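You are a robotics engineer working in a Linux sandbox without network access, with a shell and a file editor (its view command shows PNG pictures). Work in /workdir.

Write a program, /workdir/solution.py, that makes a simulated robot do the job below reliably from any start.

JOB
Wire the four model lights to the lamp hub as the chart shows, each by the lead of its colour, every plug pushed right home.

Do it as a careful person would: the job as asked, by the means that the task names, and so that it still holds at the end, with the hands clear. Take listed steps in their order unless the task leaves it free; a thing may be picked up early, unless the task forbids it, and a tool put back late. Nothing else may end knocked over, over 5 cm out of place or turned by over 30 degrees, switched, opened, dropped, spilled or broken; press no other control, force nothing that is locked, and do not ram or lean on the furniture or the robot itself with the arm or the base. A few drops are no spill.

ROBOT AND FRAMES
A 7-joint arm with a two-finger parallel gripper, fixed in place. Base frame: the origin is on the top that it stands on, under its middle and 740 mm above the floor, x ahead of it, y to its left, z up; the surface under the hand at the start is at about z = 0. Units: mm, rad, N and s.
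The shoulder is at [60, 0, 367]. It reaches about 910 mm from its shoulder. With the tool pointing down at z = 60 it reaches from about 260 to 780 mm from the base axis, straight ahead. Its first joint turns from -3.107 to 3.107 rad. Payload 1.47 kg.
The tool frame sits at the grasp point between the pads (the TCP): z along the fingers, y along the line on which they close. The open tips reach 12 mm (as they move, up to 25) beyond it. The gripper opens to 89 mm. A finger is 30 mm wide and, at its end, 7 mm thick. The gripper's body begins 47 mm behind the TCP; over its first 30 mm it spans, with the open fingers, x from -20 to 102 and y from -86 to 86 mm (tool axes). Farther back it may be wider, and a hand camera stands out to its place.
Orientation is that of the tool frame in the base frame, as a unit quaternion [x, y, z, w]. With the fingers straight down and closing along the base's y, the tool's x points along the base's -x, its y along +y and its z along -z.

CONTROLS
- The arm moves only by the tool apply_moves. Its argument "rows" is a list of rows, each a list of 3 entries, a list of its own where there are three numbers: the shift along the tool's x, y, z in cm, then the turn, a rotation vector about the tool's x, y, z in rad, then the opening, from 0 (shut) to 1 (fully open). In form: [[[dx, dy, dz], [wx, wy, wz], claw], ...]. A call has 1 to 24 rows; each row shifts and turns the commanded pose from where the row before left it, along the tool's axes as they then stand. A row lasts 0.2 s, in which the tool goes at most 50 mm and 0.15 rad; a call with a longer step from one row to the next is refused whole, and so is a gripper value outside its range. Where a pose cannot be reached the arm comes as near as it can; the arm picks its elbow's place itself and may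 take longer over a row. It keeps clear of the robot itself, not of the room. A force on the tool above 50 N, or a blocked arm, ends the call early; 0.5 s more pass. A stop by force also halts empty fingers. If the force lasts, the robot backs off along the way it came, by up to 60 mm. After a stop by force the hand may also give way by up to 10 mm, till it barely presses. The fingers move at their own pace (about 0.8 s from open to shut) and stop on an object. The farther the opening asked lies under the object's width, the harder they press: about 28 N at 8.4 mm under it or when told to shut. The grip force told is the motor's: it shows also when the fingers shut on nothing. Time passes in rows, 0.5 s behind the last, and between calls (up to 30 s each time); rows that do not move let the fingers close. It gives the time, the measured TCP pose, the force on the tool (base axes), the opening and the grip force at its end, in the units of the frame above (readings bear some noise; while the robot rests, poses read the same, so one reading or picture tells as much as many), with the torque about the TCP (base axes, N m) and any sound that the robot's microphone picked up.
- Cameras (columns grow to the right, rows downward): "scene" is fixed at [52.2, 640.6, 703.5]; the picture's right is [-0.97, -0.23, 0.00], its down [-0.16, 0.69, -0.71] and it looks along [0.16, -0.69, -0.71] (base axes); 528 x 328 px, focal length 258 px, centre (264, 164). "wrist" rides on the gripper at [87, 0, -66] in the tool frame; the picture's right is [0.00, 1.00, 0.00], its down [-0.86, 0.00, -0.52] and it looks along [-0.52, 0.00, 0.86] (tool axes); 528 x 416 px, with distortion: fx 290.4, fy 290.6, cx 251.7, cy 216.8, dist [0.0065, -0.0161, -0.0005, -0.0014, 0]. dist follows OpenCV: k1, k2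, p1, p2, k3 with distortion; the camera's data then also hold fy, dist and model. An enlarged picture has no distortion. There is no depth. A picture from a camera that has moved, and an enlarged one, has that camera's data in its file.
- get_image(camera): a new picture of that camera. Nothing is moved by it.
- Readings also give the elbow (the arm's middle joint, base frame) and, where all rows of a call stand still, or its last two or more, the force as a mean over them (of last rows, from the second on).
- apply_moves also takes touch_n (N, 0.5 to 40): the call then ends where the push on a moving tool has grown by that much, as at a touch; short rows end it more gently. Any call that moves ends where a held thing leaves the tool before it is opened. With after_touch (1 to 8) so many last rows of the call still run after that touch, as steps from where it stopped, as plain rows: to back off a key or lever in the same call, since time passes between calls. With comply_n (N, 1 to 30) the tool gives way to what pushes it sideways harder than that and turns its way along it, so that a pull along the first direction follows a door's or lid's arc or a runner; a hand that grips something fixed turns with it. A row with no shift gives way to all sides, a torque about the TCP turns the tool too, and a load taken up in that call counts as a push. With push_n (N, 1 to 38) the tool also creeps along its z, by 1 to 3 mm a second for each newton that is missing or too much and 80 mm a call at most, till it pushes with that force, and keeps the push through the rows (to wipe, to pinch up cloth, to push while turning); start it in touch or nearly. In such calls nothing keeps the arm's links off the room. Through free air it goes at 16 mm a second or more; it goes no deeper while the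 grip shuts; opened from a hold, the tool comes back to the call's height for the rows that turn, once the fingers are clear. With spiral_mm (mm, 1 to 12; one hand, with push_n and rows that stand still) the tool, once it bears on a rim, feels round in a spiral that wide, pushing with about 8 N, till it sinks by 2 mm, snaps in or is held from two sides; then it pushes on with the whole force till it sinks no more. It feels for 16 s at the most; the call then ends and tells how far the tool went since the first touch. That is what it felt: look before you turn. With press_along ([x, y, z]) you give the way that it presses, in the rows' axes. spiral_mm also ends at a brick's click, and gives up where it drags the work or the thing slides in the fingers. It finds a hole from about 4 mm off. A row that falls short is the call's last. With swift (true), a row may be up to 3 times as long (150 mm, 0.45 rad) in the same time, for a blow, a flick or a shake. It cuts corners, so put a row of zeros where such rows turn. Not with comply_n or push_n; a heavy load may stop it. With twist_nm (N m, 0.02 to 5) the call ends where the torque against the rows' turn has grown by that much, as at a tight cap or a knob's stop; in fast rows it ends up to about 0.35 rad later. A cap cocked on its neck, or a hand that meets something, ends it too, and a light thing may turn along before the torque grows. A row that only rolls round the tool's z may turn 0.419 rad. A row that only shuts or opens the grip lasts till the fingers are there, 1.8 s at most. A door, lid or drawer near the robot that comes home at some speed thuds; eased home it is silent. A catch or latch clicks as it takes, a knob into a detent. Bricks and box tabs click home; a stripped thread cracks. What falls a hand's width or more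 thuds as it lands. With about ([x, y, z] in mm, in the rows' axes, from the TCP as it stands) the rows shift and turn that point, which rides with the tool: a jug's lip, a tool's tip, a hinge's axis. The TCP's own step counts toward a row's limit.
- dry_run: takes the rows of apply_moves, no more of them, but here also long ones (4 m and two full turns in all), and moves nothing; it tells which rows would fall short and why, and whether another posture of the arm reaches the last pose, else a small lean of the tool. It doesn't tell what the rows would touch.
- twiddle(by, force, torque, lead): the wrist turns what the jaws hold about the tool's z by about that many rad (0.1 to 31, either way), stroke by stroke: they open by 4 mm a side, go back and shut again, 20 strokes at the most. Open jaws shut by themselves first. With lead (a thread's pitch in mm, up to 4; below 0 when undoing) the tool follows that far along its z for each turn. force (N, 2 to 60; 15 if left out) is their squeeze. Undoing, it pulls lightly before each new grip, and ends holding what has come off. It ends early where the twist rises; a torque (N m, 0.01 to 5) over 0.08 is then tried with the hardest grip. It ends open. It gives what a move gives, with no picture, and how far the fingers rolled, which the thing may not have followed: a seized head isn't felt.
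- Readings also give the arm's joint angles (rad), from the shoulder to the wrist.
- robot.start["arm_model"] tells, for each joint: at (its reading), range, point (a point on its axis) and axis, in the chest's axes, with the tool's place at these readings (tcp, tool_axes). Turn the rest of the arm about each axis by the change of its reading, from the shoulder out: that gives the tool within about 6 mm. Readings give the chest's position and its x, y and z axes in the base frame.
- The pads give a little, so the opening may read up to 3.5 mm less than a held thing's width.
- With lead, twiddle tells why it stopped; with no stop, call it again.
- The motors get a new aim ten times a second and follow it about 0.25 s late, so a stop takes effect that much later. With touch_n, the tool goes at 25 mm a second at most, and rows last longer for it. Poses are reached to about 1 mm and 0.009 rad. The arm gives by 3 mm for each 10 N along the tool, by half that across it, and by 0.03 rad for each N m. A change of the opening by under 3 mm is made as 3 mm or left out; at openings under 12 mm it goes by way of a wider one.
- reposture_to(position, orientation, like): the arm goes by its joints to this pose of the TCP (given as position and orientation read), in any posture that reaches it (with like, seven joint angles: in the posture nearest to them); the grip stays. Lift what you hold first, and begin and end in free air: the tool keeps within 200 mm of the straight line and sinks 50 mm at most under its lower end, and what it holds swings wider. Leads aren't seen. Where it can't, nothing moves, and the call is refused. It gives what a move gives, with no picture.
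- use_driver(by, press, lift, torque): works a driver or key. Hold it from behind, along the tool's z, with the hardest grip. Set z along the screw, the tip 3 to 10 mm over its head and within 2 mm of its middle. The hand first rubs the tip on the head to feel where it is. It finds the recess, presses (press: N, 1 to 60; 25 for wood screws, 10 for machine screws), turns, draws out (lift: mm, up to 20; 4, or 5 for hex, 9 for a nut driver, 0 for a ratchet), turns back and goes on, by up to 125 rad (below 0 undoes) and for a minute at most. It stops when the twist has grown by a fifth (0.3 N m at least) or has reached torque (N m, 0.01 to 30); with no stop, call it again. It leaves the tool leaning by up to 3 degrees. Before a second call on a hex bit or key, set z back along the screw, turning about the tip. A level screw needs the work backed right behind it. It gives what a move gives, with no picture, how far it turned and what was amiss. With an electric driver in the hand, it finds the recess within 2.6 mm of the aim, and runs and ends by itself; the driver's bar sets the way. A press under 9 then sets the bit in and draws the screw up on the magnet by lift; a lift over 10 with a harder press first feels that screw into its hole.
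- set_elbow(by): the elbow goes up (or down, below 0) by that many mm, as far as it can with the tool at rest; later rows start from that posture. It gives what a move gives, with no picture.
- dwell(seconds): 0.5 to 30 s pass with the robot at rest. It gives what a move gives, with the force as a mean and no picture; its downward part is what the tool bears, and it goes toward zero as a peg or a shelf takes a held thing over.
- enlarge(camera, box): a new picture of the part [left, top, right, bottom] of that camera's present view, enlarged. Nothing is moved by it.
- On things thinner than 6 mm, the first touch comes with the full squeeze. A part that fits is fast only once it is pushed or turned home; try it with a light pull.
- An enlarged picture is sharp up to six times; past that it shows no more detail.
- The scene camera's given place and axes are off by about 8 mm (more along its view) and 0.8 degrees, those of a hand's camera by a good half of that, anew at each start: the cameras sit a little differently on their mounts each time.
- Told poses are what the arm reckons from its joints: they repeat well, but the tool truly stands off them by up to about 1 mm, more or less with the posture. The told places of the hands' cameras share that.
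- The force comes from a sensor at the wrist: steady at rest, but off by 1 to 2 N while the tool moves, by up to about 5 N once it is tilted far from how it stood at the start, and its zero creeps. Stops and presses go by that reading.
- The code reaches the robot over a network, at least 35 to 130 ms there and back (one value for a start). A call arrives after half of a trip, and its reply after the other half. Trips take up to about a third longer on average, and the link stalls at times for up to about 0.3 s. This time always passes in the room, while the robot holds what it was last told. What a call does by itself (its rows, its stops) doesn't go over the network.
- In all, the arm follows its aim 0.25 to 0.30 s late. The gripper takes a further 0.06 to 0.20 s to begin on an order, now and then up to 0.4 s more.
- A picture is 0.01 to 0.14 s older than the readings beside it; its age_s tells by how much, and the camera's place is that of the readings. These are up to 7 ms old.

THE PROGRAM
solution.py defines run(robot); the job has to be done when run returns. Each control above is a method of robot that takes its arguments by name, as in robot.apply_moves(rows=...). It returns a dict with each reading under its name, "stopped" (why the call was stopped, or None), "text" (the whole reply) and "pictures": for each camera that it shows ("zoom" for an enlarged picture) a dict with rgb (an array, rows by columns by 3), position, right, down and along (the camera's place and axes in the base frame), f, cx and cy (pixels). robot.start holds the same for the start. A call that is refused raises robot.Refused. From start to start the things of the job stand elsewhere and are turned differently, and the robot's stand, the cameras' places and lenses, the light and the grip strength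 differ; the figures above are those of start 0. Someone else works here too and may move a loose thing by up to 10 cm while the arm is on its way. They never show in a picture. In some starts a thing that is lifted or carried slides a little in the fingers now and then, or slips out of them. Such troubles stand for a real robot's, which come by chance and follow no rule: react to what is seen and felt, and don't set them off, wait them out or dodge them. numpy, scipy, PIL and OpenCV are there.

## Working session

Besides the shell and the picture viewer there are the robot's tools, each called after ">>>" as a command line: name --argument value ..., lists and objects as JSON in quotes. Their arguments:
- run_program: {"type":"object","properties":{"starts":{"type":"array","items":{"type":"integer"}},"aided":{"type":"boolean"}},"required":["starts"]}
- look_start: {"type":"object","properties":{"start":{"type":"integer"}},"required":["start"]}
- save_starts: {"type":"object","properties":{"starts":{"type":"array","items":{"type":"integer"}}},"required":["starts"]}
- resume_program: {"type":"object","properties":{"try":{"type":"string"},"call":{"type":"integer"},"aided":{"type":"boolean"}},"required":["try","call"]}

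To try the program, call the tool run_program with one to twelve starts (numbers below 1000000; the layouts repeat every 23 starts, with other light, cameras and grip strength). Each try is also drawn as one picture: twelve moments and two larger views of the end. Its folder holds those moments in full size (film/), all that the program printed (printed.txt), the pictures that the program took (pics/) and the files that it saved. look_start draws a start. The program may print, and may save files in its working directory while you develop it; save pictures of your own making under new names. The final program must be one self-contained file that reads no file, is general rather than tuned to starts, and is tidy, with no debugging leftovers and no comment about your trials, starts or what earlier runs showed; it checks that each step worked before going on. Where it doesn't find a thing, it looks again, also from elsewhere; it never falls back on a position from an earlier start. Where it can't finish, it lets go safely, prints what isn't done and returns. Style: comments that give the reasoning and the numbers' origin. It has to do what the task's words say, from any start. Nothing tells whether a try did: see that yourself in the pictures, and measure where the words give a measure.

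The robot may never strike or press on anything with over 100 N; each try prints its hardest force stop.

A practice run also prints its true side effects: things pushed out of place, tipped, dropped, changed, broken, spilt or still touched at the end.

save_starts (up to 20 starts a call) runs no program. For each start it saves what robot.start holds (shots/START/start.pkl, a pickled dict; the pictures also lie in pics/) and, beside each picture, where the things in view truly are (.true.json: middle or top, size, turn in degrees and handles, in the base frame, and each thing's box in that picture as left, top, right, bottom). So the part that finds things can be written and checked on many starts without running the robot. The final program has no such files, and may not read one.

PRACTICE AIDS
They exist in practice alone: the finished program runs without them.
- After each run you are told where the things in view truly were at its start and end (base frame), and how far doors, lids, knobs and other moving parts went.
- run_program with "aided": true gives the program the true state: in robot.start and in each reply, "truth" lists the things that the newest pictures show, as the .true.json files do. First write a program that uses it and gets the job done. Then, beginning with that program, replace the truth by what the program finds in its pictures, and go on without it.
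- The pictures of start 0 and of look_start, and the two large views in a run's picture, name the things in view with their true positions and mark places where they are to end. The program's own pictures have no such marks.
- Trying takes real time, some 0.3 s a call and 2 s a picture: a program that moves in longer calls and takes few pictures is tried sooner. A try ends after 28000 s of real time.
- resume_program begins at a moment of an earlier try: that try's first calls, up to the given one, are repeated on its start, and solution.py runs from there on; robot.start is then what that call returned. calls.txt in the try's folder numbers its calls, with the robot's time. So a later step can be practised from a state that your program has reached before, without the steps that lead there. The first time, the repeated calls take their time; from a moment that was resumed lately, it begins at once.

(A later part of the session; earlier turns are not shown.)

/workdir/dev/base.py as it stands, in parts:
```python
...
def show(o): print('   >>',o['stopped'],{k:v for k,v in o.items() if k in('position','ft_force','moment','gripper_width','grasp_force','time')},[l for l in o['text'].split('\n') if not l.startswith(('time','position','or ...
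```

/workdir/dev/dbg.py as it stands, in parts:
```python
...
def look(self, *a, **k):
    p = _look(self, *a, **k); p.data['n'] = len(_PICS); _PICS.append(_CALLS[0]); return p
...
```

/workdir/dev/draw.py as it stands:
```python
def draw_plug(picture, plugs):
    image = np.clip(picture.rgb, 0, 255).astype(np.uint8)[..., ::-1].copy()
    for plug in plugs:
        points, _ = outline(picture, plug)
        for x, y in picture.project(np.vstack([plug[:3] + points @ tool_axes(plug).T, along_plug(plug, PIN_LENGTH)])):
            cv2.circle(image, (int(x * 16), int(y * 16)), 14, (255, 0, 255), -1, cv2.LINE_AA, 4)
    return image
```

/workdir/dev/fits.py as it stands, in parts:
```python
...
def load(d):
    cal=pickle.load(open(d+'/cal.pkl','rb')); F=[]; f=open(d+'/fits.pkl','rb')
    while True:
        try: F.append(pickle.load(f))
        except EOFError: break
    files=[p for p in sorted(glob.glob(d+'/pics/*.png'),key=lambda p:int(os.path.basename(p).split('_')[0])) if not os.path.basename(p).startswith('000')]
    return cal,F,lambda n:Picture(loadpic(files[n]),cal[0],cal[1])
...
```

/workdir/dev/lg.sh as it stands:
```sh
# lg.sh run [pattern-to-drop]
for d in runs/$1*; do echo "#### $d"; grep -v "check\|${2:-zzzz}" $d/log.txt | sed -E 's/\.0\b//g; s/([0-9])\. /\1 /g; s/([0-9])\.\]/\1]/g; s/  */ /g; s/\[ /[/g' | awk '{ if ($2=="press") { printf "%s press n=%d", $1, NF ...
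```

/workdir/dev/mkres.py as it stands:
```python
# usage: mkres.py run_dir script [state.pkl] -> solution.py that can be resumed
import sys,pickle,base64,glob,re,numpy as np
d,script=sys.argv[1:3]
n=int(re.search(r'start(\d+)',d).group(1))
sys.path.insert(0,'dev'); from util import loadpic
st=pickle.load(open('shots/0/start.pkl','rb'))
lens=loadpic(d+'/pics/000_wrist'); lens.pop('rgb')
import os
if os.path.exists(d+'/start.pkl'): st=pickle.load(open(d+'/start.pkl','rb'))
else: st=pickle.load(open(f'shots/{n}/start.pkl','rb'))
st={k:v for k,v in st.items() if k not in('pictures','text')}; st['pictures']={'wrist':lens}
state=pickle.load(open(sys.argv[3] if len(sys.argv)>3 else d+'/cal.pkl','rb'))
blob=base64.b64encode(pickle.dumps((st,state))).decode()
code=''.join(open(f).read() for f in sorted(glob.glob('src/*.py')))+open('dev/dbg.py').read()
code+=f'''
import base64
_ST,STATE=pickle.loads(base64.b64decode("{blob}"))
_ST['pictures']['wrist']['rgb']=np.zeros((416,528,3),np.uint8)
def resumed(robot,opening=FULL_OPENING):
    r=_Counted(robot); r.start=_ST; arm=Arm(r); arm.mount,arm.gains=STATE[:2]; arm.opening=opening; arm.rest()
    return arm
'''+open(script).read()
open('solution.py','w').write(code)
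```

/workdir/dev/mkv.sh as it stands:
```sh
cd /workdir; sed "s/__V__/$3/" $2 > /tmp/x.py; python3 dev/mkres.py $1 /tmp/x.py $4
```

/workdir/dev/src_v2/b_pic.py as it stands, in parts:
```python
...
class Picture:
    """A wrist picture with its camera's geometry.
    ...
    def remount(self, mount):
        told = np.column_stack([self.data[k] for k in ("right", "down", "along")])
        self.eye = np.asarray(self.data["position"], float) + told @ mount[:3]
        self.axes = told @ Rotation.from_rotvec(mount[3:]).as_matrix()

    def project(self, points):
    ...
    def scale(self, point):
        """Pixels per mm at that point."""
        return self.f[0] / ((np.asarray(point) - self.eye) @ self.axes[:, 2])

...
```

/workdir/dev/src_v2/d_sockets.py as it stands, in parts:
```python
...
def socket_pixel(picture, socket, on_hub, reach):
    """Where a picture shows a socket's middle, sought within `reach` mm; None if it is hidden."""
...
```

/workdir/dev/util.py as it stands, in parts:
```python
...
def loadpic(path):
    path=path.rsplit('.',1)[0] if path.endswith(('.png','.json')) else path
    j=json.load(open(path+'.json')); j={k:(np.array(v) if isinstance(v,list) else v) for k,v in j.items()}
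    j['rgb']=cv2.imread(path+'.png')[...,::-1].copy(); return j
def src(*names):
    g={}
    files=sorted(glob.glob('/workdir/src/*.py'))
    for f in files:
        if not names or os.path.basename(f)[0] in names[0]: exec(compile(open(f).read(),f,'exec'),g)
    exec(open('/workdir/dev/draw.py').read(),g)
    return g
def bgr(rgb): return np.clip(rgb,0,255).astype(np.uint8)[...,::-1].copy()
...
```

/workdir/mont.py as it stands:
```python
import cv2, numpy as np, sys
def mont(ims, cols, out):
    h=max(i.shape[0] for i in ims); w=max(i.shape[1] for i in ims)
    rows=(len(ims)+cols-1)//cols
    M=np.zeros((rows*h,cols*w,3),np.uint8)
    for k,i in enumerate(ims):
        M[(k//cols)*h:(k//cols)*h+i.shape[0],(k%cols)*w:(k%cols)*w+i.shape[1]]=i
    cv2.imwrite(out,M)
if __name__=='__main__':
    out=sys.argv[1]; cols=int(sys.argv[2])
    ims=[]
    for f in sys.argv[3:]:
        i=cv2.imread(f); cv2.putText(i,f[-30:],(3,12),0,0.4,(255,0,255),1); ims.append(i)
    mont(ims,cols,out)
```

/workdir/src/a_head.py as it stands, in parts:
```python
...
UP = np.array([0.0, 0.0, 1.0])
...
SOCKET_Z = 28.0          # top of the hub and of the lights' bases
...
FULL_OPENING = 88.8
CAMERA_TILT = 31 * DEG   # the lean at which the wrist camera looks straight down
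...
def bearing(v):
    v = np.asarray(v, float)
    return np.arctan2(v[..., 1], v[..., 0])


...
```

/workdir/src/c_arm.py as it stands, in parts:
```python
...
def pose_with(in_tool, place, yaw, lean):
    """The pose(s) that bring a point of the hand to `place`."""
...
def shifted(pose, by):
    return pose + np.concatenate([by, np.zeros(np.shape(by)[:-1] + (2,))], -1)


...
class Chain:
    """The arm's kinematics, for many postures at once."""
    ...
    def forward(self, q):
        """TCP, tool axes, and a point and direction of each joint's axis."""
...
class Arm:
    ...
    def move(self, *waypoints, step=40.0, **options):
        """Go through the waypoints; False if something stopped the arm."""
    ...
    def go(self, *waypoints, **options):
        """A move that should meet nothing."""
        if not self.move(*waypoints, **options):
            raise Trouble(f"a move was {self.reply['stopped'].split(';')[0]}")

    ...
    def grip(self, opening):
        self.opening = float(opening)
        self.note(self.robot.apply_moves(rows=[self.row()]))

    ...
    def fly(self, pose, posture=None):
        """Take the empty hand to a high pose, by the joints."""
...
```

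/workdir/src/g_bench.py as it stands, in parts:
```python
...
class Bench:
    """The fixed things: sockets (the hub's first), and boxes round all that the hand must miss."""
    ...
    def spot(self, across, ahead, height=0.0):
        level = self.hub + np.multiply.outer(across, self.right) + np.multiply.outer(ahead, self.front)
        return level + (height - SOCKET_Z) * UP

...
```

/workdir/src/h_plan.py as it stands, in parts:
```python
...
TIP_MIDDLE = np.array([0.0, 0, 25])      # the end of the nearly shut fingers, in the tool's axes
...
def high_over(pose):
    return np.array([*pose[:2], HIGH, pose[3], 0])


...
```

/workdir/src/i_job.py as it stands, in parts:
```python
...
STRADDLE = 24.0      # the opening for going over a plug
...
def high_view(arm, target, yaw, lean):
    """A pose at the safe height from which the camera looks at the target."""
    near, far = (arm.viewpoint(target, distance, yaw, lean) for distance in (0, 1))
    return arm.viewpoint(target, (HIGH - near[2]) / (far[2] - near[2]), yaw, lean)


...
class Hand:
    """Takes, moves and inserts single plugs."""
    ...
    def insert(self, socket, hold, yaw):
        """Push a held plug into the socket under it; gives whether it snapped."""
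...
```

```bash
cd /workdir && cat dev/util.py; cat dev/t14.py; cat > /tmp/q.py <<'EOF'
import sys,pickle; sys.path.insert(0,'dev')
from util import *
import glob
exec(''.join(open(f).read() for f in sorted(glob.glob('src/*.py'))))
st=pickle.load(open('runs/028_start34/start.pkl','rb'))
c=Chain(st)
q=np.array([[0.077, 1.566, 0.202, 0.368, -0.866, 1.658, -0.937]])
for q4 in (0,0.1,0.2,0.3,0.368,0.5,0.6,0.7,0.8,1.0):
    q[0,3]=q4; t,R,P,A=c.forward(q)
    print(q4,np.linalg.norm(P[0,5]-P[0,1]).round(1),t.round(1))
q[0,3]=.368
print(c.forward(q)[2].round(1),c.forward(q)[3].round(2))
EOF
python3 /tmp/q.py
```

```text
import json,glob,sys,numpy as np,cv2,os
sys.path.insert(0,'/workdir')
from mont import mont
def loadpic(path):
    path=path.rsplit('.',1)[0] if path.endswith(('.png','.json')) else path
    j=json.load(open(path+'.json')); j={k:(np.array(v) if isinstance(v,list) else v) for k,v in j.items()}
    j['rgb']=cv2.imread(path+'.png')[...,::-1].copy(); return j
def src(*names):
    g={}
    files=sorted(glob.glob('/workdir/src/*.py'))
    for f in files:
        if not names or os.path.basename(f)[0] in names[0]: exec(compile(open(f).read(),f,'exec'),g)
    exec(open('/workdir/dev/draw.py').read(),g)
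    return g
def bgr(rgb): return np.clip(rgb,0,255).astype(np.uint8)[...,::-1].copy()
np.set_printoptions(precision=2,suppress=True,linewidth=170)
from util import *
import pickle,time
G=src('abcdefgh'); G['log']=print; globals().update(G)
ch=Chain(pickle.load(open('shots/0/start.pkl','rb')))
def bench(x,y,f):
    front=heading(f*DEG); right=np.cross(UP,front)
    return Bench(np.array([[x,y,28]+right*a for a in (-60,-20,20,60,-300,-185,185,300)]),front)
from multiprocessing import Pool
LI=[6,4,7,5]
def line(a):
    L,lead,u,v=a; b=bench(*L); s=''
    for k in range(4): b.add(b.sockets[k],8,-8,8,65)
    for y in range(-80,81,20):
        c,q,lean=plan_taking(ch,b,np.r_[b.spot(u,v,6.5),bearing(b.front)+y*DEG,LYING],Errand(b.sockets[LI[lead]],b.sockets[lead],True))
        s+='.' if c>=100 else str(min(int(c),9))
    return s
if __name__=='__main__':
  with Pool(os.cpu_count()) as P:
    for L in ((460,-155,90),(460,-55,90),(560,-155,90),(560,-55,90),(472,319,135)):
      for n in range(4):
        print(L,n,' | '.join(' '.join(P.map(line,[(L,n,u,v) for u in (-80,0,80)])) for v in (130,195)),flush=True)
0 636.0 [[ 760.8 -107.2  196.2]]
0.1 641.6 [[ 749.9 -100.2  157.8]]
0.2 645.6 [[735.1 -93.7 120.6]]
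0.3 648.0 [[716.6 -87.8  84.9]]
0.368 648.7 [[702.  -84.2  61.8]]
0.5 648.0 [[669.4 -78.1  19.8]]
0.6 645.6 [[641.1 -74.4  -9.1]]
0.7 641.6 [[610.1 -71.4 -35.1]]
0.8 636.0 [[576.6 -69.4 -57.9]]
1.0 620.0 [[503.7 -67.8 -93.3]]
[[[ 60.   -0.1 367.1]
  [ 60.   -0.1 367.1]
  [352.2  22.4 368.5]
  [351.5  32.9 317.1]
  [697.4  69.8 268.9]
  [697.4  69.8 268.9]
  [741.1  13.4 168.6]]] [[[ 0.    0.    1.  ]
  [-0.08  1.    0.  ]
  [ 1.    0.08  0.  ]
  [-0.08  0.98  0.2 ]
  [ 0.93  0.14 -0.35]
  [-0.33  0.75 -0.57]
  [-0.26 -0.65 -0.71]]]
```

```bash
cd /workdir && sh dev/lg.sh 028_start30 "zzz" 200 | awk -F'[][]' '$2>=365' | cut -c1-140; cat dev/over.py | head -30; ls runs/028_start30/pics | wc -l
```

```text
[365] press n=9 4:13/1 1.9:12/1 0.1:12/1S 0:17/2
[369] seated [-0.2 -0.1 -0.3] 0.99 True
[372] == 2 7
[377] loose [607 116 2] [81 90] 1 True [0 0.3 0.3 0.8 0.8 1.8 2.2]
[377] plan [2.3] 52
[384] found [607.1 116.9 7.1] [80.3 90.6] 0.93 0.93
[389] hold 0.2 13.2 [-0 -0 -0.3] [3 -0 38.7] 37.9 0.75
[390] insert 1.26 [80 30 -0]
[402] sight [-4.9 -5.2 0.1] 3 [-0 0.9 -2.1] 0.64
[402] SLID [-0.1 0.9 -1.9] 0.2 0.65
[402] TROUBLE 2 7 the plug has shifted in the fingers
[417] == 2 7
[422] loose [612 108 3] [52 88] 0.96 True [0 0.3 0.3 0.8 0.8 2.1 2.2]
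[422] plan [2.7] 52
[422] moving 3.59 23 3.141592653589793 [421 102] [52 90]
[429] found [612 111.2 1.6] [51.6 75.9] 1 1
[444] loose [422 97 4] [90 91] 0.85 True [0 0.3 0.3 0.8 0.8 1.9 2.2]
[444] plan [2.4] 52
[451] found [422.4 95.8 4.2] [90.4 66.1] 0.94 0.92
[451] TROUBLE 2 7 the plug is not seen to lie on the table
[455] == 1 1
[460] loose [464 -14 3] [19 90] 1 True [0 0.6 0.3 2.1 0.8 1.8 4.3]
[461] loose [456 35 3] [20 91] 0.89 False [2.1 1.8 1.5 1.8 1.4 1.9 2.2]
[461] plan [100] None
[461] moving 2.62 40 0 [561 100] [19 70]
[468] found [461.5 -15.3 2.1] [19.7 90 ] 0.93 0.93
[483] loose [563 104 4] [64 91] 1 True [0 0.3 0.3 0.8 0.8 1.8 2.2]
[484] loose [458 34 3] [2 91] 0.87 False [1.6 1.8 2 1.9 2.1 2.7 3.2]
[484] plan [2.2] 52
[491] found [563.6 104.8 7.1] [63.1 90.1] 0.96 0.93
[496] hold 0.1 12.9 [-0 -0 -0.1] [2.6 -0 38.9] 37.8 0.81
[497] insert 1.17 [63 70 99]
[508] sight [0.4 -3.7 -0.2] 3 [-0 -0 -0.3] 0.71
[519] press n=9 3.4:10/1 1.4:9/1S 0.6:12/2 0.6:16/1
[523] seated [0.1 -0.2 0.2] 1 True
[526] == 1 4
[531] loose [458 34 3] [1 91] 0.88 False [1.6 1.8 1.9 1.9 2 2.7 2.7]
[531] plan [] None
[531] moving 2.09 7 0 [561 100] [1 70]
[538] found [454.8 32.9 2.1] [0.9 90 ] 0.85 0.77
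[553] loose [565 102 4] [52 91] 1 False [1.4 1.1 2.2 0.8 2.9 5.5 2.2]
[553] plan [] None
[553] moving 1.73 5 0 [421 102] [52 110]
[560] found [562.9 99.9 2.1] [52.5 90.1] 0.93 0.93
[575] loose [431 107 3] [97 93] 1 True [0 0.3 0.3 0.8 0.8 2.2 2.2]
[575] plan [0.9] 60
[582] found [430.7 108.1 6.3] [96.3 90.9] 0.98 0.94
[587] hold 0.3 12.9 [-0 0.4 -1.4] [-1.3 0.4 37.6] 29.7 0.93
[588] insert 0.15 [96 90 180]
[600] sight [4.2 -2.4 -1.3] 3 [-0 -0.6 -0.4] 0.73
[616] press n=14 6:18/0 3.4:17/1 1.7:18/1S 1.6:21/3
[620] seated [-0.6 -0 0.3] 0.93 True
[627] == 2 7
[632] loose [461 -85 9] [99 88] 0.8 False [835.6 834 838.3 383.3 839.5 839.7 387.8]
[632] plan [] None
[632] TROUBLE 2 7 the fingers have no room beside the plug
[633] == 2 7
[638] loose [461 -85 9] [99 88] 0.73 False [835.6 834 838.3 383.3 839.5 822.9 384.7]
[638] plan [] None
[638] TROUBLE 2 7 the fingers have no room beside the plug
[643] == 2 7
[648] loose [461 -85 9] [99 88] 0.72 False [835.6 815.9 838.3 383.3 839.4 839.7 401.2]
[648] plan [] None
[648] TROUBLE 2 7 the fingers have no room beside the plug
[649] == 2 7
[654] loose [461 -84 9] [99 88] 0.76 False [835.7 770.4 838.3 383.3 839.5 839.8 384.7]
[654] plan [] None
[654] TROUBLE 2 7 the fingers have no room beside the plug
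[659] == 2 7
[664] loose [461 -85 9] [99 88] 0.74 False [835.7 834 838.3 383.3 839.5 839.7 387 ]
[664] plan [] None
[664] TROUBLE 2 7 the fingers have no room beside the plug
[665] == 2 7
[670] loose [461 -85 9] [99 88] 0.71 False [835.6 834 838.3 383.3 839.4 839.7 419.7]
[670] plan [] None
[670] TROUBLE 2 7 the fingers have no room beside the plug
# over.py run [first last] : the overview pictures of a run
from util import *
d='runs/'+sys.argv[1]; a,b=map(int,sys.argv[2:4]) if len(sys.argv)>2 else (0,99)
fs=[f for f in sorted(glob.glob(d+'/pics/*_wrist.png'),key=lambda p:int(os.path.basename(p).split('_')[0]))][8:]
ims=[]
for f in fs[a:b]:
    p=loadpic(f); i=bgr(p['rgb']*170./np.percentile(p['rgb'],70))
    if p['position'][2]>400 and p['along'][2]<-.98: i=i[70:400]
    else: i=cv2.resize(i,(419,330))
    cv2.putText(i,os.path.basename(f)[:4],(3,15),0,.6,(255,0,255),2); ims.append(i)
mont(ims,3,'v/a.png'); print(len(fs))
306
```

```bash
cd /workdir && head -1 runs/028_start30/log.txt; grep -h cal runs/028_*/log.txt; grep -h "sight" runs/028_start30/log.txt; python3 dev/over.py 028_start30 11 23
```

```text
[32] cal [ 0.2 -4.5  5.1] [ 459.3 -103.7   27.6] [  51. -139.  132.    3.] [6 4 7 5]
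[32] cal [ 2.   5.7 -3. ] [510.3 -56.3  27.9] [  52. -140.  133.    3.] [6 4 7 5]
[32] cal [ 0.2 -4.5  5.1] [ 459.3 -103.7   27.6] [  51. -139.  132.    3.] [6 4 7 5]
[32] cal [2.  4.9 0.2] [ 509.1 -104.3   28.9] [  51. -139.  133.    3.] [6 4 7 5]
[35] cal [-5.2  5.3  3.7] [ 510.3 -155.    28.2] [  50. -140.  133.    3.] [6 4 7 5]
[32] cal [ 0.7 -2.   7.3] [ 459.8 -106.    28.6] [  53. -140.  132.    3.] [6 4 7 5]
[32] cal [ 8.1  2.9 -7.2] [ 509.7 -103.6   27.7] [  52. -139.  132.    3.] [6 4 7 5]
[85] sight [ 2.8 -2.1 -0.9] 3 [-0.  -0.1 -0.1] 0.77
[156] sight [-1.3 -5.6 -0.3] 3 [-0.   0.4 -0.5] 0.67
[210] sight [-2.3 -4.1 -0.1] 3 [-0.  -1.  -0.3] 0.7
[280] sight [ 2.9 -2.4 -0.2] 3 [-0.  -0.8  0.3] 0.82
[354] sight [ 1.5 -3.7 -0.8] 3 [-0.   0.1 -0.2] 0.64
[402] sight [-4.9 -5.2  0.1] 3 [-0.   0.9 -2.1] 0.64
[508] sight [ 0.4 -3.7 -0.2] 3 [-0.  -0.  -0.3] 0.71
[600] sight [ 4.2 -2.4 -1.3] 3 [-0.  -0.6 -0.4] 0.73
36
```

View /workdir/v/a.png

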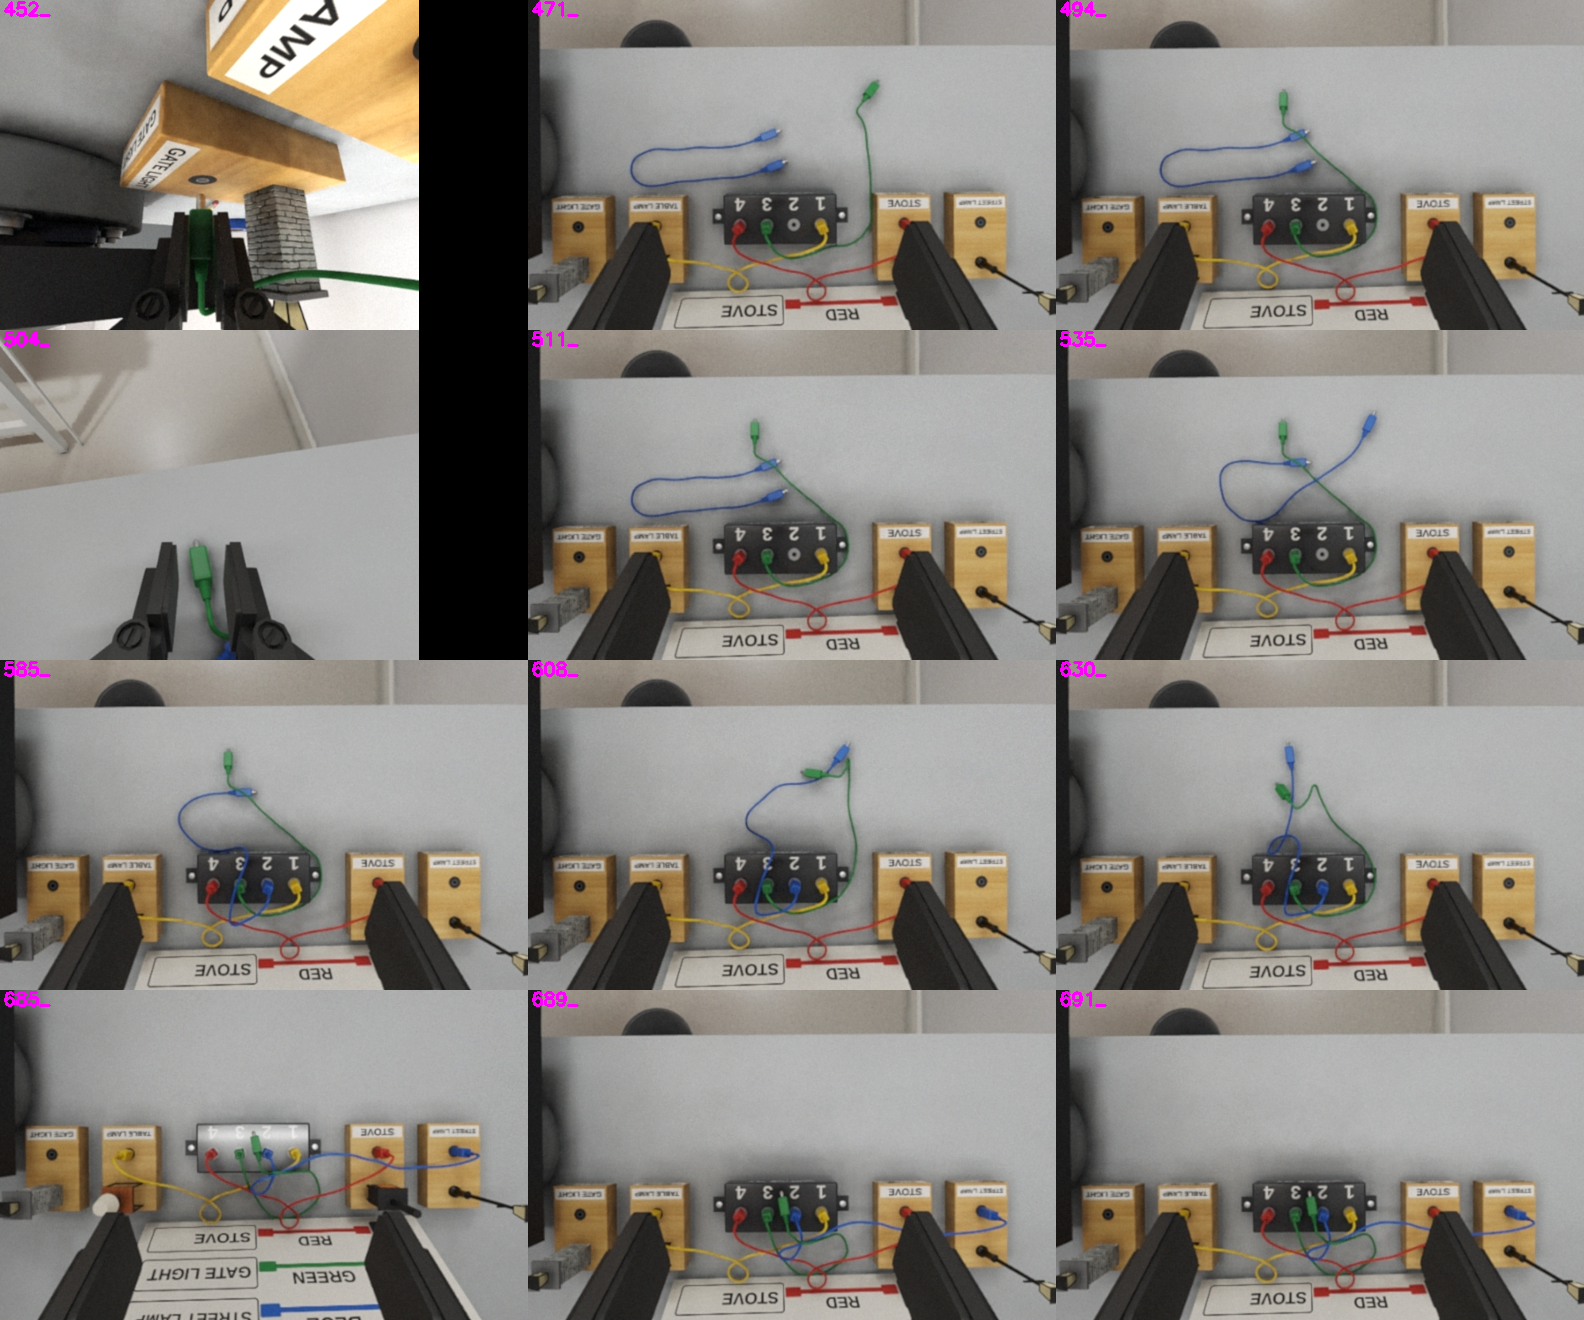

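```bash
cd /workdir && cat > dev/t30.py <<'EOF'
from util import *
import pickle,re
G=src('abcdefgh'); G['log']=print; globals().update(G)
def pics(d): return sorted(glob.glob(d+'/pics/*.png'),key=lambda p:int(os.path.basename(p).split('_')[0]))
for d in sorted(glob.glob('runs/02[28]_start*')):
    mount,gains,sockets,front,hues,lights=pickle.load(open(d+'/cal.pkl','rb'))
    S=[]
    for f in pics(d):
        if 'scene' in f: continue
        k=int(os.path.basename(f).split('_')[0])
        data=loadpic(f); p=Picture(data,mount,gains)
        far=p.eye[2]>330
        if far and k>40: continue
        for n,s in enumerate(sockets):
            if not far and (np.linalg.norm(p.project(s)-np.array(p.rgb.shape[1::-1])/2)>200 or 'zoom' not in f): continue
            if (s-p.eye)@p.axes[:,2]<50: continue
            px=socket_pixel(p,s,n<4,5 if far else 7)
            if px is not None: S.append((p,n,px,far,p.f.copy(),data))
    def solve(S,freef):
        def misses(x):
            pl=np.column_stack([x[8:].reshape(-1,2),np.full(8,x[6])]); r=[]
            for p,n,px,far,f0,_ in S:
                p.remount(x[:6]); p.f=f0*(1+x[7]); r.append((p.project(pl[n])-px)/p.scale(pl[n]))
            return np.concatenate([*r,x[:3]/50,x[3:6]*10,[x[7]*(1 if freef else 1e4)],(pl-sockets).ravel()/200])
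        fit=least_squares(misses,np.r_[mount,28,0,sockets[:,:2].ravel()],loss='soft_l1',f_scale=.4,x_scale='jac')
        r=fit.fun[:2*len(S)].reshape(-1,2); far=np.array([s[3] for s in S])
        print('  ',fit.x[:3],np.degrees(fit.x[3:6]),'z %.1f f %.4f'%tuple(fit.x[6:8]),'res far %.2f'%np.median(np.abs(r[far])),'near %.2f'%np.median(np.abs(r[~far])) if (~far).any() else '',far.sum(),(~far).sum())
    print(d,mount[:3])
    solve([s for s in S if s[3]],True); solve(S,False); solve(S,True)
EOF
cd /workdir && time python3 dev/t30.py
```

```text
runs/022_start26 [-1.88  1.96  5.8 ]
   [-2.7  -0.26 -0.83] [-0.04  0.27 -0.32] z 28.4 f 0.0091 res far 0.20  78 0
   [-3.19  0.29  3.55] [ 0.03  0.34 -0.33] z 28.2 f 0.0000 res far 0.26 near 0.24 78 25
   [-3.25  0.51  0.57] [ 0.05  0.34 -0.33] z 28.2 f 0.0072 res far 0.23 near 0.17 78 25
runs/022_start27 [-2.97 -0.65 -0.86]
   [-3.08 -0.54 -2.88] [0.26 0.44 0.46] z 27.7 f 0.0012 res far 0.13  73 0
   [-3.31 -1.07 -2.41] [0.2  0.46 0.47] z 27.9 f 0.0000 res far 0.14 near 0.10 73 26
   [-3.32 -1.06 -3.59] [0.2  0.46 0.47] z 27.9 f 0.0028 res far 0.13 near 0.11 73 26
runs/022_start28 [ 1.74 -0.47 -2.5 ]
   [ 1.4  -0.13 -5.89] [-0.15 -0.02  0.38] z 28.4 f 0.0059 res far 0.12  78 0
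   [ 1.18  0.05 -3.36] [-0.13  0.    0.41] z 28.4 f 0.0000 res far 0.14 near 0.14 78 24
   [ 1.19  0.05 -4.29] [-0.13  0.    0.4 ] z 28.3 f 0.0022 res far 0.13 near 0.16 78 24
runs/028_start29 [ 2.04  5.66 -2.96]
   [ 2.03  5.84 -2.7 ] [-0.52  0.14  0.19] z 27.9 f -0.0006 res far 0.13  79 0
   [ 1.56  5.41 -2.98] [-0.58  0.19  0.22] z 28.2 f -0.0000 res far 0.14 near 0.15 79 42
   [ 1.56  5.4  -2.73] [-0.58  0.19  0.22] z 28.3 f -0.0006 res far 0.14 near 0.15 79 42
runs/028_start30 [ 0.22 -4.53  5.08]
   [-0.3  -5.61  0.3 ] [-0.19  0.04  0.1 ] z 27.8 f -0.0009 res far 0.19  77 0
   [-1.33 -5.78  0.06] [-0.21  0.16  0.11] z 27.7 f 0.0000 res far 0.18 near 0.16 77 26
   [-1.33 -5.79 -0.06] [-0.21  0.16  0.11] z 27.7 f 0.0003 res far 0.18 near 0.16 77 26
runs/028_start31 [2.02 4.88 0.2 ]
   [ 1.55  4.07 -7.07] [-0.27 -0.01  0.03] z 28.9 f 0.0093 res far 0.25  72 0
   [ 0.3   4.53 -2.51] [-0.21  0.13  0.04] z 28.9 f 0.0000 res far 0.28 near 0.14 72 25
   [ 0.3   4.55 -3.58] [-0.21  0.12  0.04] z 28.8 f 0.0024 res far 0.24 near 0.15 72 25
runs/028_start32 [-5.16  5.26  3.68]
   [-5.37  5.16  1.03] [-0.05 -0.48 -0.7 ] z 28.2 f 0.0007 res far 0.09  71 0
   [-5.52  5.09  1.26] [-0.05 -0.47 -0.69] z 28.2 f 0.0000 res far 0.10 near 0.10 71 28
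   [-5.52  5.09  0.96] [-0.05 -0.46 -0.69] z 28.2 f 0.0007 res far 0.10 near 0.10 71 28
runs/028_start33 [ 0.65 -1.98  7.25]
   [ 0.12 -1.94  3.84] [-0.22  0.32 -0.38] z 28.6 f 0.0037 res far 0.21  67 0
   [-0.05 -1.58  5.6 ] [-0.18  0.34 -0.39] z 28.5 f -0.0000 res far 0.21 near 0.10 67 29
   [-0.06 -1.59  5.93] [-0.18  0.34 -0.39] z 28.6 f -0.0008 res far 0.22 near 0.10 67 29
runs/028_start34 [ 8.08  2.87 -7.23]
   [ 7.38  2.9  -8.29] [ 0.34 -0.38 -0.25] z 27.5 f -0.0054 res far 0.19  76 0
   [  6.39   1.73 -10.81] [ 0.2  -0.28 -0.23] z 27.8 f 0.0000 res far 0.22 near 0.25 76 11
   [  6.46   1.71 -12.29] [ 0.19 -0.28 -0.23] z 27.7 f 0.0032 res far 0.23 near 0.26 76 11
real	0m36.092s
user	0m32.236s
sys	0m1.086s
```

```bash
cd /workdir && sh dev/lg.sh 028_start29 "zzz" 200 | awk -F'[][]' '($2>=169 && $2<=410) || $2>655' | cut -c1-150; python3 - <<'EOF'
import sys; sys.path.insert(0,'dev')
from util import *
import pickle
d='runs/028_start29'
fs=sorted(glob.glob(d+'/pics/*.png'),key=lambda p:int(os.path.basename(p).split('_')[0]))
print([os.path.basename(f)[:-4] for f in fs if 190<int(os.path.basename(f).split('_')[0])<380])
EOF
```

```text
[169] seated [-0.1 0 0.6] 1 True
[172] == 3 3
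[177] loose [496 180 7] [17 90] 1 True [0 0.3 0.3 0.8 0.8 1.8 2.4]
[178] loose [502 132 7] [17 90] 1 True [0 0.3 0.3 0.8 0.8 1.8 2.2]
[178] plan [3.6] 52
[185] found [501.4 132 6.4] [17.1 89.7] 1 0.94
[190] hold 0.7 13.2 [0 1 0.1] [3.1 1 38.9] 37.7 0.88
[191] insert 1.55 [17 30 79]
[202] sight [0.1 0.1 0.6] 3 [-0 -0.4 -0.2] 0.68
[202] covers [[0.12, 0.15, 0.22], [0, 0, 0], [0, 0, 0], [0, 0, 0]]
[207] CORD [np.float32(51.678017)] 30
[213] sight [-0.1 -0.1 0.3] 3 [-0 -0.2 0.2] 0.69
[213] covers [[0.1, 0.16, 0.2], [0, 0, 0], [0, 0, 0], [0, 0, 0]]
[218] CORD [np.float32(51.678017)] 30
[224] sight [0.7 0.4 1.1] 3 [-0 -0.5 -0.3] 0.67
[224] covers [[0.1, 0.15, 0.21], [0, 0, 0], [0, 0, 0], [0, 0, 0]]
[229] CORD [np.float32(51.678017)] 30
[235] sight [-0.1 -0.2 0.5] 3 [-0 0.4 0.2] 0.67
[235] covers [[0.11, 0.15, 0.21], [0, 0, 0], [0, 0, 0], [0, 0, 0]]
[239] TROUBLE 3 3 a move was stopped in row 2: the force on the tool changed by as much as was asked
[281] == 3 3
[286] loose [505 132 8] [23 82] 1 True [0 0.3 0.3 0.8 0.8 1.8 2.2]
[287] loose [495 182 7] [33 90] 1 True [0 0.3 0.3 0.8 0.8 1.8 2.3]
[287] plan [3.7] 52
[287] moving 1.81 19 0 [690 73] [23 10]
[294] found [503.5 133 6.4] [23.8 77.6] 0.92 1
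[309] loose [495 181 7] [30 90] 1 True [0 0.3 0.3 0.8 0.8 1.8 2.4]
[310] loose [673 71 5] [2 88] 1 True [0 0.3 0.3 0.8 0.8 1.8 2.2]
[310] plan [2.8 3 ] 52
[317] found [669.8 71 7.4] [2.4 74 ] 1 1
[317] TROUBLE 3 3 the plug is not seen to lie on the table
[321] == 3 5
[326] loose [494 182 7] [30 90] 1 True [0 0.3 0.3 0.8 0.8 1.8 2.4]
[327] loose [673 71 5] [2 88] 1 True [0 0.3 0.3 0.8 0.8 1.8 2.2]
[327] plan [2.6] 52
[334] found [669.8 70.9 7.7] [2.4 73.9] 1 1
[334] TROUBLE 3 5 the plug is not seen to lie on the table
[338] == 3 5
[343] loose [495 181 7] [30 90] 1 True [0 0.3 0.3 0.8 0.8 1.8 2.4]
[344] loose [673 71 5] [2 89] 1 True [0 0.3 0.3 0.8 0.8 1.8 2.2]
[344] plan [2.6] 52
[344] moving 0.89 1 0 [690 73] [2 10]
[351] found [670.1 71 6.5] [2.3 74.4] 0.94 1
[366] loose [494 181 7] [30 90] 1 True [0 0.3 0.3 0.8 0.8 1.8 2.4]
[367] loose [674 70 5] [2 88] 1 True [0 0.3 0.3 0.8 0.8 1.8 2.2]
[367] plan [2.6 3.6] 52
[374] found [671.1 69.9 7.8] [2 74.2] 1 1
[379] hold 0.7 13.2 [-1.4 1.1 0.8] [1.6 1.1 39.9] 22.1 0.92
[380] insert 0.67 [2 60 130]
[391] sight [-0.2 -0.2 0.5] 3 [-0 -0.7 0.3] 0.82
[405] press n=12 3.7:15/1 3.5:16/2 0.1:13/1S -1:16/1
[409] seated [0.3 -0.2 -0.2] 1 True
[661] == 3 3
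[666] loose [484 162 5] [80 90] 1 True [0 0.3 0.3 0.8 0.8 1.8 2.2]
[666] plan [1.4] 60
[673] found [484.2 162 6.5] [79.7 89.5] 1 0.94
[678] hold 0.3 13.2 [-0 0.7 0 ] [-0.5 0.7 38.8] 30.2 0.88
[679] insert 0.81 [80 90 -0]
[691] sight [0 0 0] 0 [-0 0 0.2] 0.91
[691] covers [[0.01, 0.04, 0.19], [0, 0, 0], [0.12, 0.15, 0.24], [0.31, 0.34, 0.39]]
[696] CORD [np.float32(133.34218), np.float32(3.2549884)] 90
[702] sight [0.6 -0.2 0.2] 1 [-0 0.1 -0.3] 0.91
[702] covers [[0, 0.2, 0.16], [0, 0, 0], [0, 0, 0], [0, 0, 0.18]]
[707] CORD [np.float32(51.678017)] 90
[713] sight [0.6 -0.2 0.2] 1 [-0 0.1 -0.1] 0.89
[713] covers [[0.06, 0, 0.06], [0, 0, 0], [0, 0, 0], [0, 0, 0.43]]
[725] press n=10 5.2:19/2 3.5:18/0 2.7:22/1S 2.4:26/1
[729] seated [1.7 0.1 2.4] 0.83 True
['199_zoom', '206_wrist', '207_zoom', '208_zoom', '214_zoom', '216_zoom', '221_zoom', '230_zoom', '232_zoom', '234_zoom', '242_zoom', '244_zoom', '246_zoom', '254_zoom', '256_zoom', '258_zoom', '266_zoom', '268_zoom', '270_zoom', '276_wrist', '323_wrist', '324_zoom', '325_zoom', '331_zoom', '333_zoom', '348_wrist', '349_zoom', '350_zoom', '356_zoom', '358_zoom', '359_wrist', '366_wrist', '367_zoom', '368_zoom', '373_zoom', '375_zoom', '376_wrist']
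```

```bash
cd /workdir && cat > dev/show.py <<'EOF'
# show.py run n n n ... : pictures by their file numbers
from util import *
d='runs/'+sys.argv[1]; ims=[]
for n in sys.argv[2:]:
    f=glob.glob(d+'/pics/%03d_*.png'%int(n))[0]; p=loadpic(f)
    i=bgr(p['rgb']*min(170./np.percentile(p['rgb'],70),2)); i=cv2.resize(i,(396,312),interpolation=cv2.INTER_AREA)
    cv2.putText(i,n,(3,15),0,.6,(255,0,255),2); ims.append(i)
mont(ims,4,'v/a.png')
EOF
ls runs/028_start29/pics | sort -n | tail -44 | grep png | tr '\n' ' '; python3 dev/show.py 028_start29 206 230 232 234 246 270 276 323 356 358 359 366
```

```text
681_zoom.png 683_zoom.png 685_zoom.png 705_zoom.png 712_wrist.png 715_wrist.png 720_wrist.png 721_zoom.png 726_zoom.png 728_zoom.png 733_zoom.png 743_zoom.png 745_zoom.png 747_zoom.png 754_zoom.png 756_zoom.png 758_zoom.png 765_zoom.png 767_zoom.png 769_zoom.png 785_zoom.png 793_wrist.png 
```

View /workdir/v/a.png

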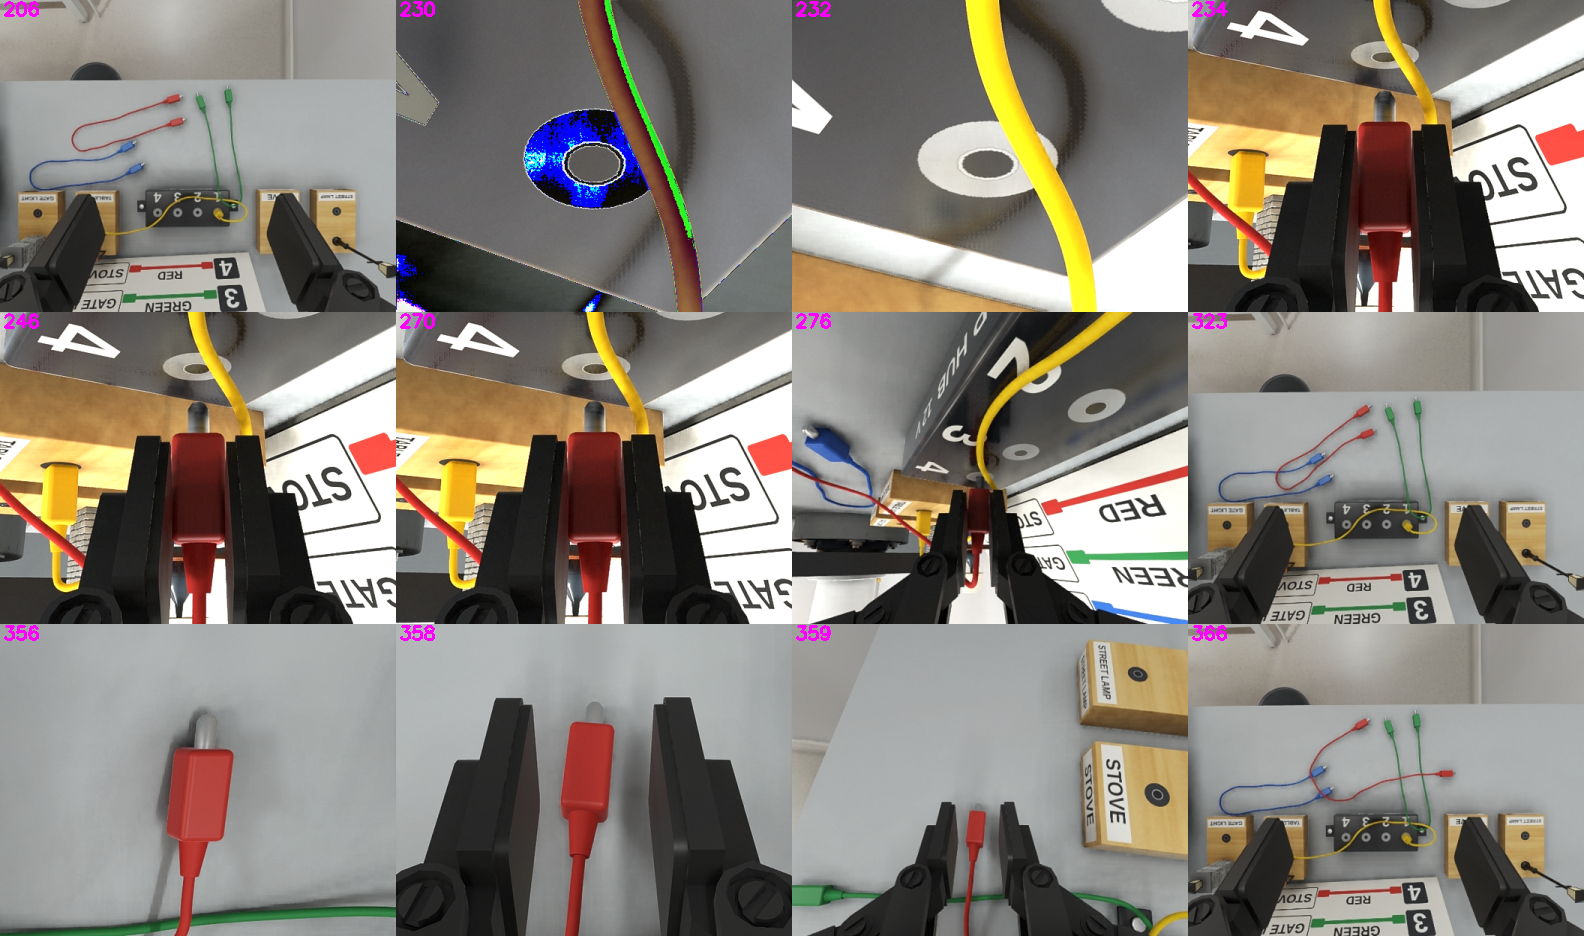

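```bash
cd /workdir && ls runs/028_start29/state_*; cat > dev/x5.py <<'EOF'
VARIANT=__V__
def run(robot):
    arm=resumed(robot,STRADDLE)
    mount,gains,sockets,front,hues,lights=STATE[:6]
    bench=Bench(sockets,front); hand=Hand(arm,bench,hues)
    yaw=bearing(front)
    def over():
        arm.grip(FULL_OPENING); arm.fly(high_view(arm, bench.spot(0, 20, SOCKET_Z), yaw, CAMERA_TILT)); arm.look(bench.spot(np.array([-220,220]),0,28),10)
    over()
    for across in VARIANT:
        first, last = (pose_with(TIP_MIDDLE, bench.spot(across,reach,SOCKET_Z+1.2), yaw, 0) for reach in (60, -55))
        arm.grip(0)
        arm.fly(high_over(first))
        arm.go(shifted(first, 60*UP)); print(arm.move(first, step=10, touch_n=4))
        print(arm.move(last, step=10, touch_n=4), arm.force)
        arm.look()
        arm.go(shifted(arm.pose,100*UP),step=15)
        over()
EOF
sh dev/mkv.sh runs/028_start29 dev/x5.py "(60,20)"
```

```text
runs/028_start29/state_103.pkl
runs/028_start29/state_172.pkl
runs/028_start29/state_281.pkl
runs/028_start29/state_32.pkl
runs/028_start29/state_321.pkl
runs/028_start29/state_338.pkl
runs/028_start29/state_412.pkl
runs/028_start29/state_461.pkl
runs/028_start29/state_507.pkl
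runs/028_start29/state_579.pkl
runs/028_start29/state_661.pkl
```

>>> resume_program --try "028_start29" --call 172

```text
start 29: the program ran to its end; ended at 334 s after 31 calls; force stops 0; side effects: none; picture: runs/030_start29/film.png
truly, at the start (base frame, mm): blue lead middle [271.0, 24.0, 2.0]; blue plug middle [385.0, 78.0, 7.0], turned 141.0 degrees; blue plug middle [402.0, 33.0, 7.0], turned -86.0 degrees; red lead middle [361.0, 116.0, 2.0]; red plug middle [481.0, 177.0, 7.0], turned 25.0 degrees; red plug middle [488.0, 129.0, 7.0], turned -82.0 degrees; yellow lead middle [698.0, 70.0, 3.0]; yellow plug middle [564.0, 71.0, 7.0], turned 149.0 degrees; yellow plug middle [578.0, 24.0, 7.0], turned 58.0 degrees; green lead middle [731.0, 135.0, 3.0]; green plug middle [604.0, 184.0, 7.0], turned 39.0 degrees; green plug middle [604.0, 135.0, 7.0], turned -128.0 degrees; wiring chart middle [432.0, -251.0, 133.0], turned -178.0 degrees
truly, at the end (base frame, mm): blue lead middle [271.0, 24.0, 2.0]; blue plug middle [385.0, 78.0, 7.0], turned 141.0 degrees; blue plug middle [402.0, 33.0, 7.0], turned -86.0 degrees; red lead middle [361.0, 116.0, 2.0]; red plug middle [481.0, 177.0, 7.0], turned 25.0 degrees; red plug middle [488.0, 129.0, 7.0], turned -82.0 degrees; yellow lead middle [480.0, -81.0, 53.0]; yellow plug middle [325.0, -56.0, 42.0], turned 90.0 degrees; yellow plug middle [570.0, -55.0, 42.0], turned 140.0 degrees; green lead middle [575.0, 48.0, 14.0]; green plug middle [596.0, 180.0, 7.0], turned -20.0 degrees; green plug middle [539.0, 169.0, 7.0], turned 1.0 degrees; wiring chart middle [432.0, -251.0, 133.0], turned -178.0 degrees
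True
True [-1.   0.9  0.8]
True
True [-0.3  0.3  0.6]
```

```bash
cd /workdir && python3 - <<'EOF'
import sys; sys.path.insert(0,'dev')
from util import *
fs=sorted(glob.glob('runs/030_start29/pics/*.png'),key=lambda p:int(os.path.basename(p).split('_')[0]))
print(fs)
mont([cv2.resize(cv2.imread(f),(528,416)) for f in fs],3,'v/a.png')
EOF
sed -i 's/i=bgr(p\[.rgb.\]\*min(170.\/np.percentile(p\[.rgb.\],70),2))/i=bgr(p["rgb"]*min(170.\/float(np.percentile(p["rgb"],70)),1.6)*1.0)/' dev/show.py; grep bgr dev/show.py
```

```text
['runs/030_start29/pics/208_zoom.png', 'runs/030_start29/pics/216_wrist.png', 'runs/030_start29/pics/223_zoom.png', 'runs/030_start29/pics/230_wrist.png', 'runs/030_start29/pics/237_zoom.png']
    i=bgr(p["rgb"]*min(170./float(np.percentile(p["rgb"],70)),1.6)*1.0); i=cv2.resize(i,(396,312),interpolation=cv2.INTER_AREA)
```

View /workdir/v/a.png

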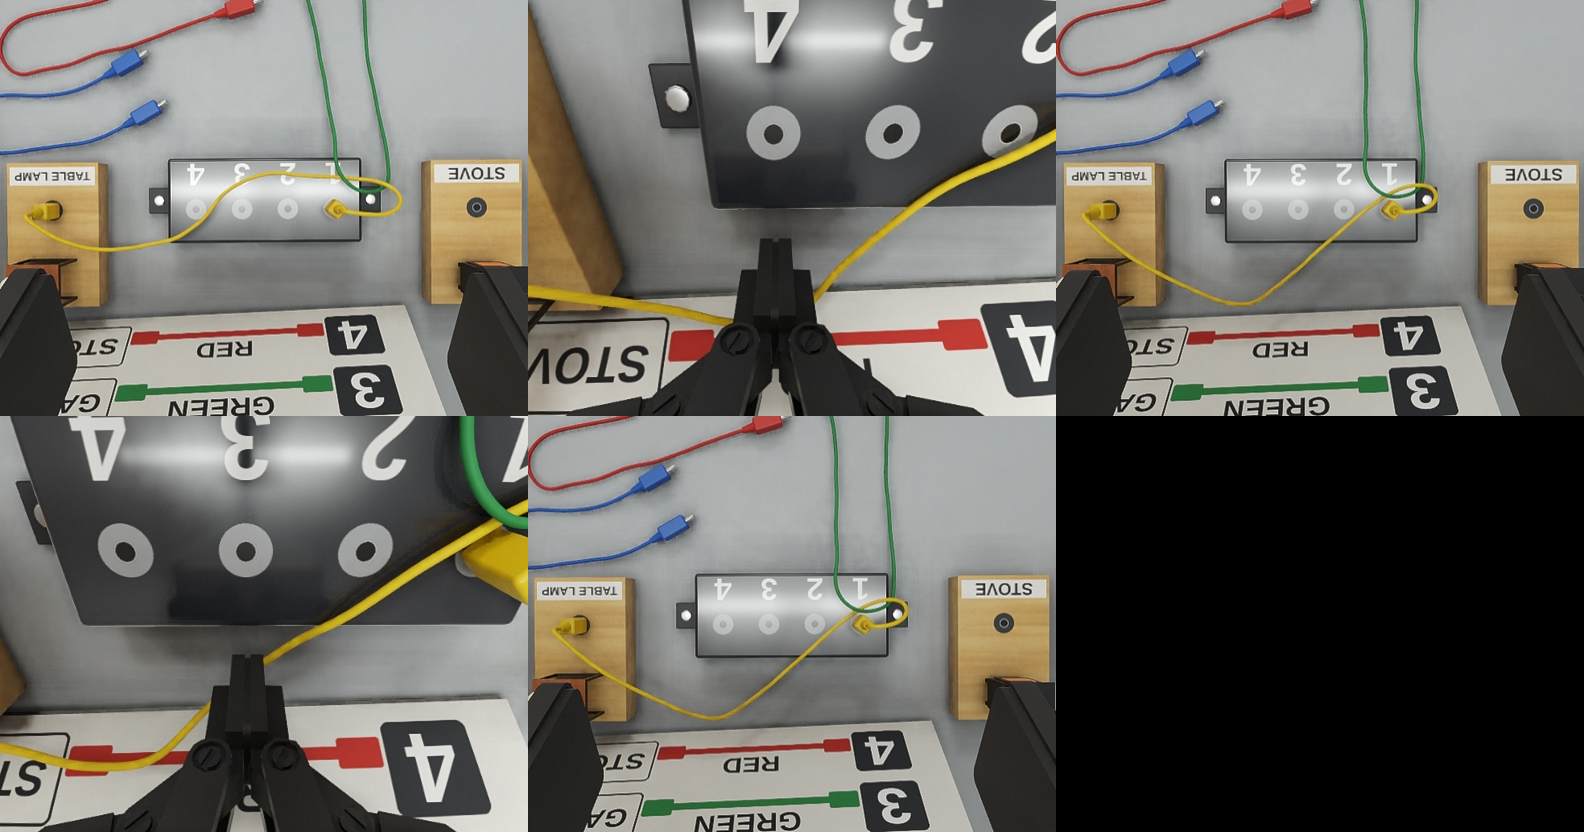

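```bash
cd /workdir && python3 dev/show.py 028_start29 720 743 747 758 765 769 785 793
```

```text
(no output)
```

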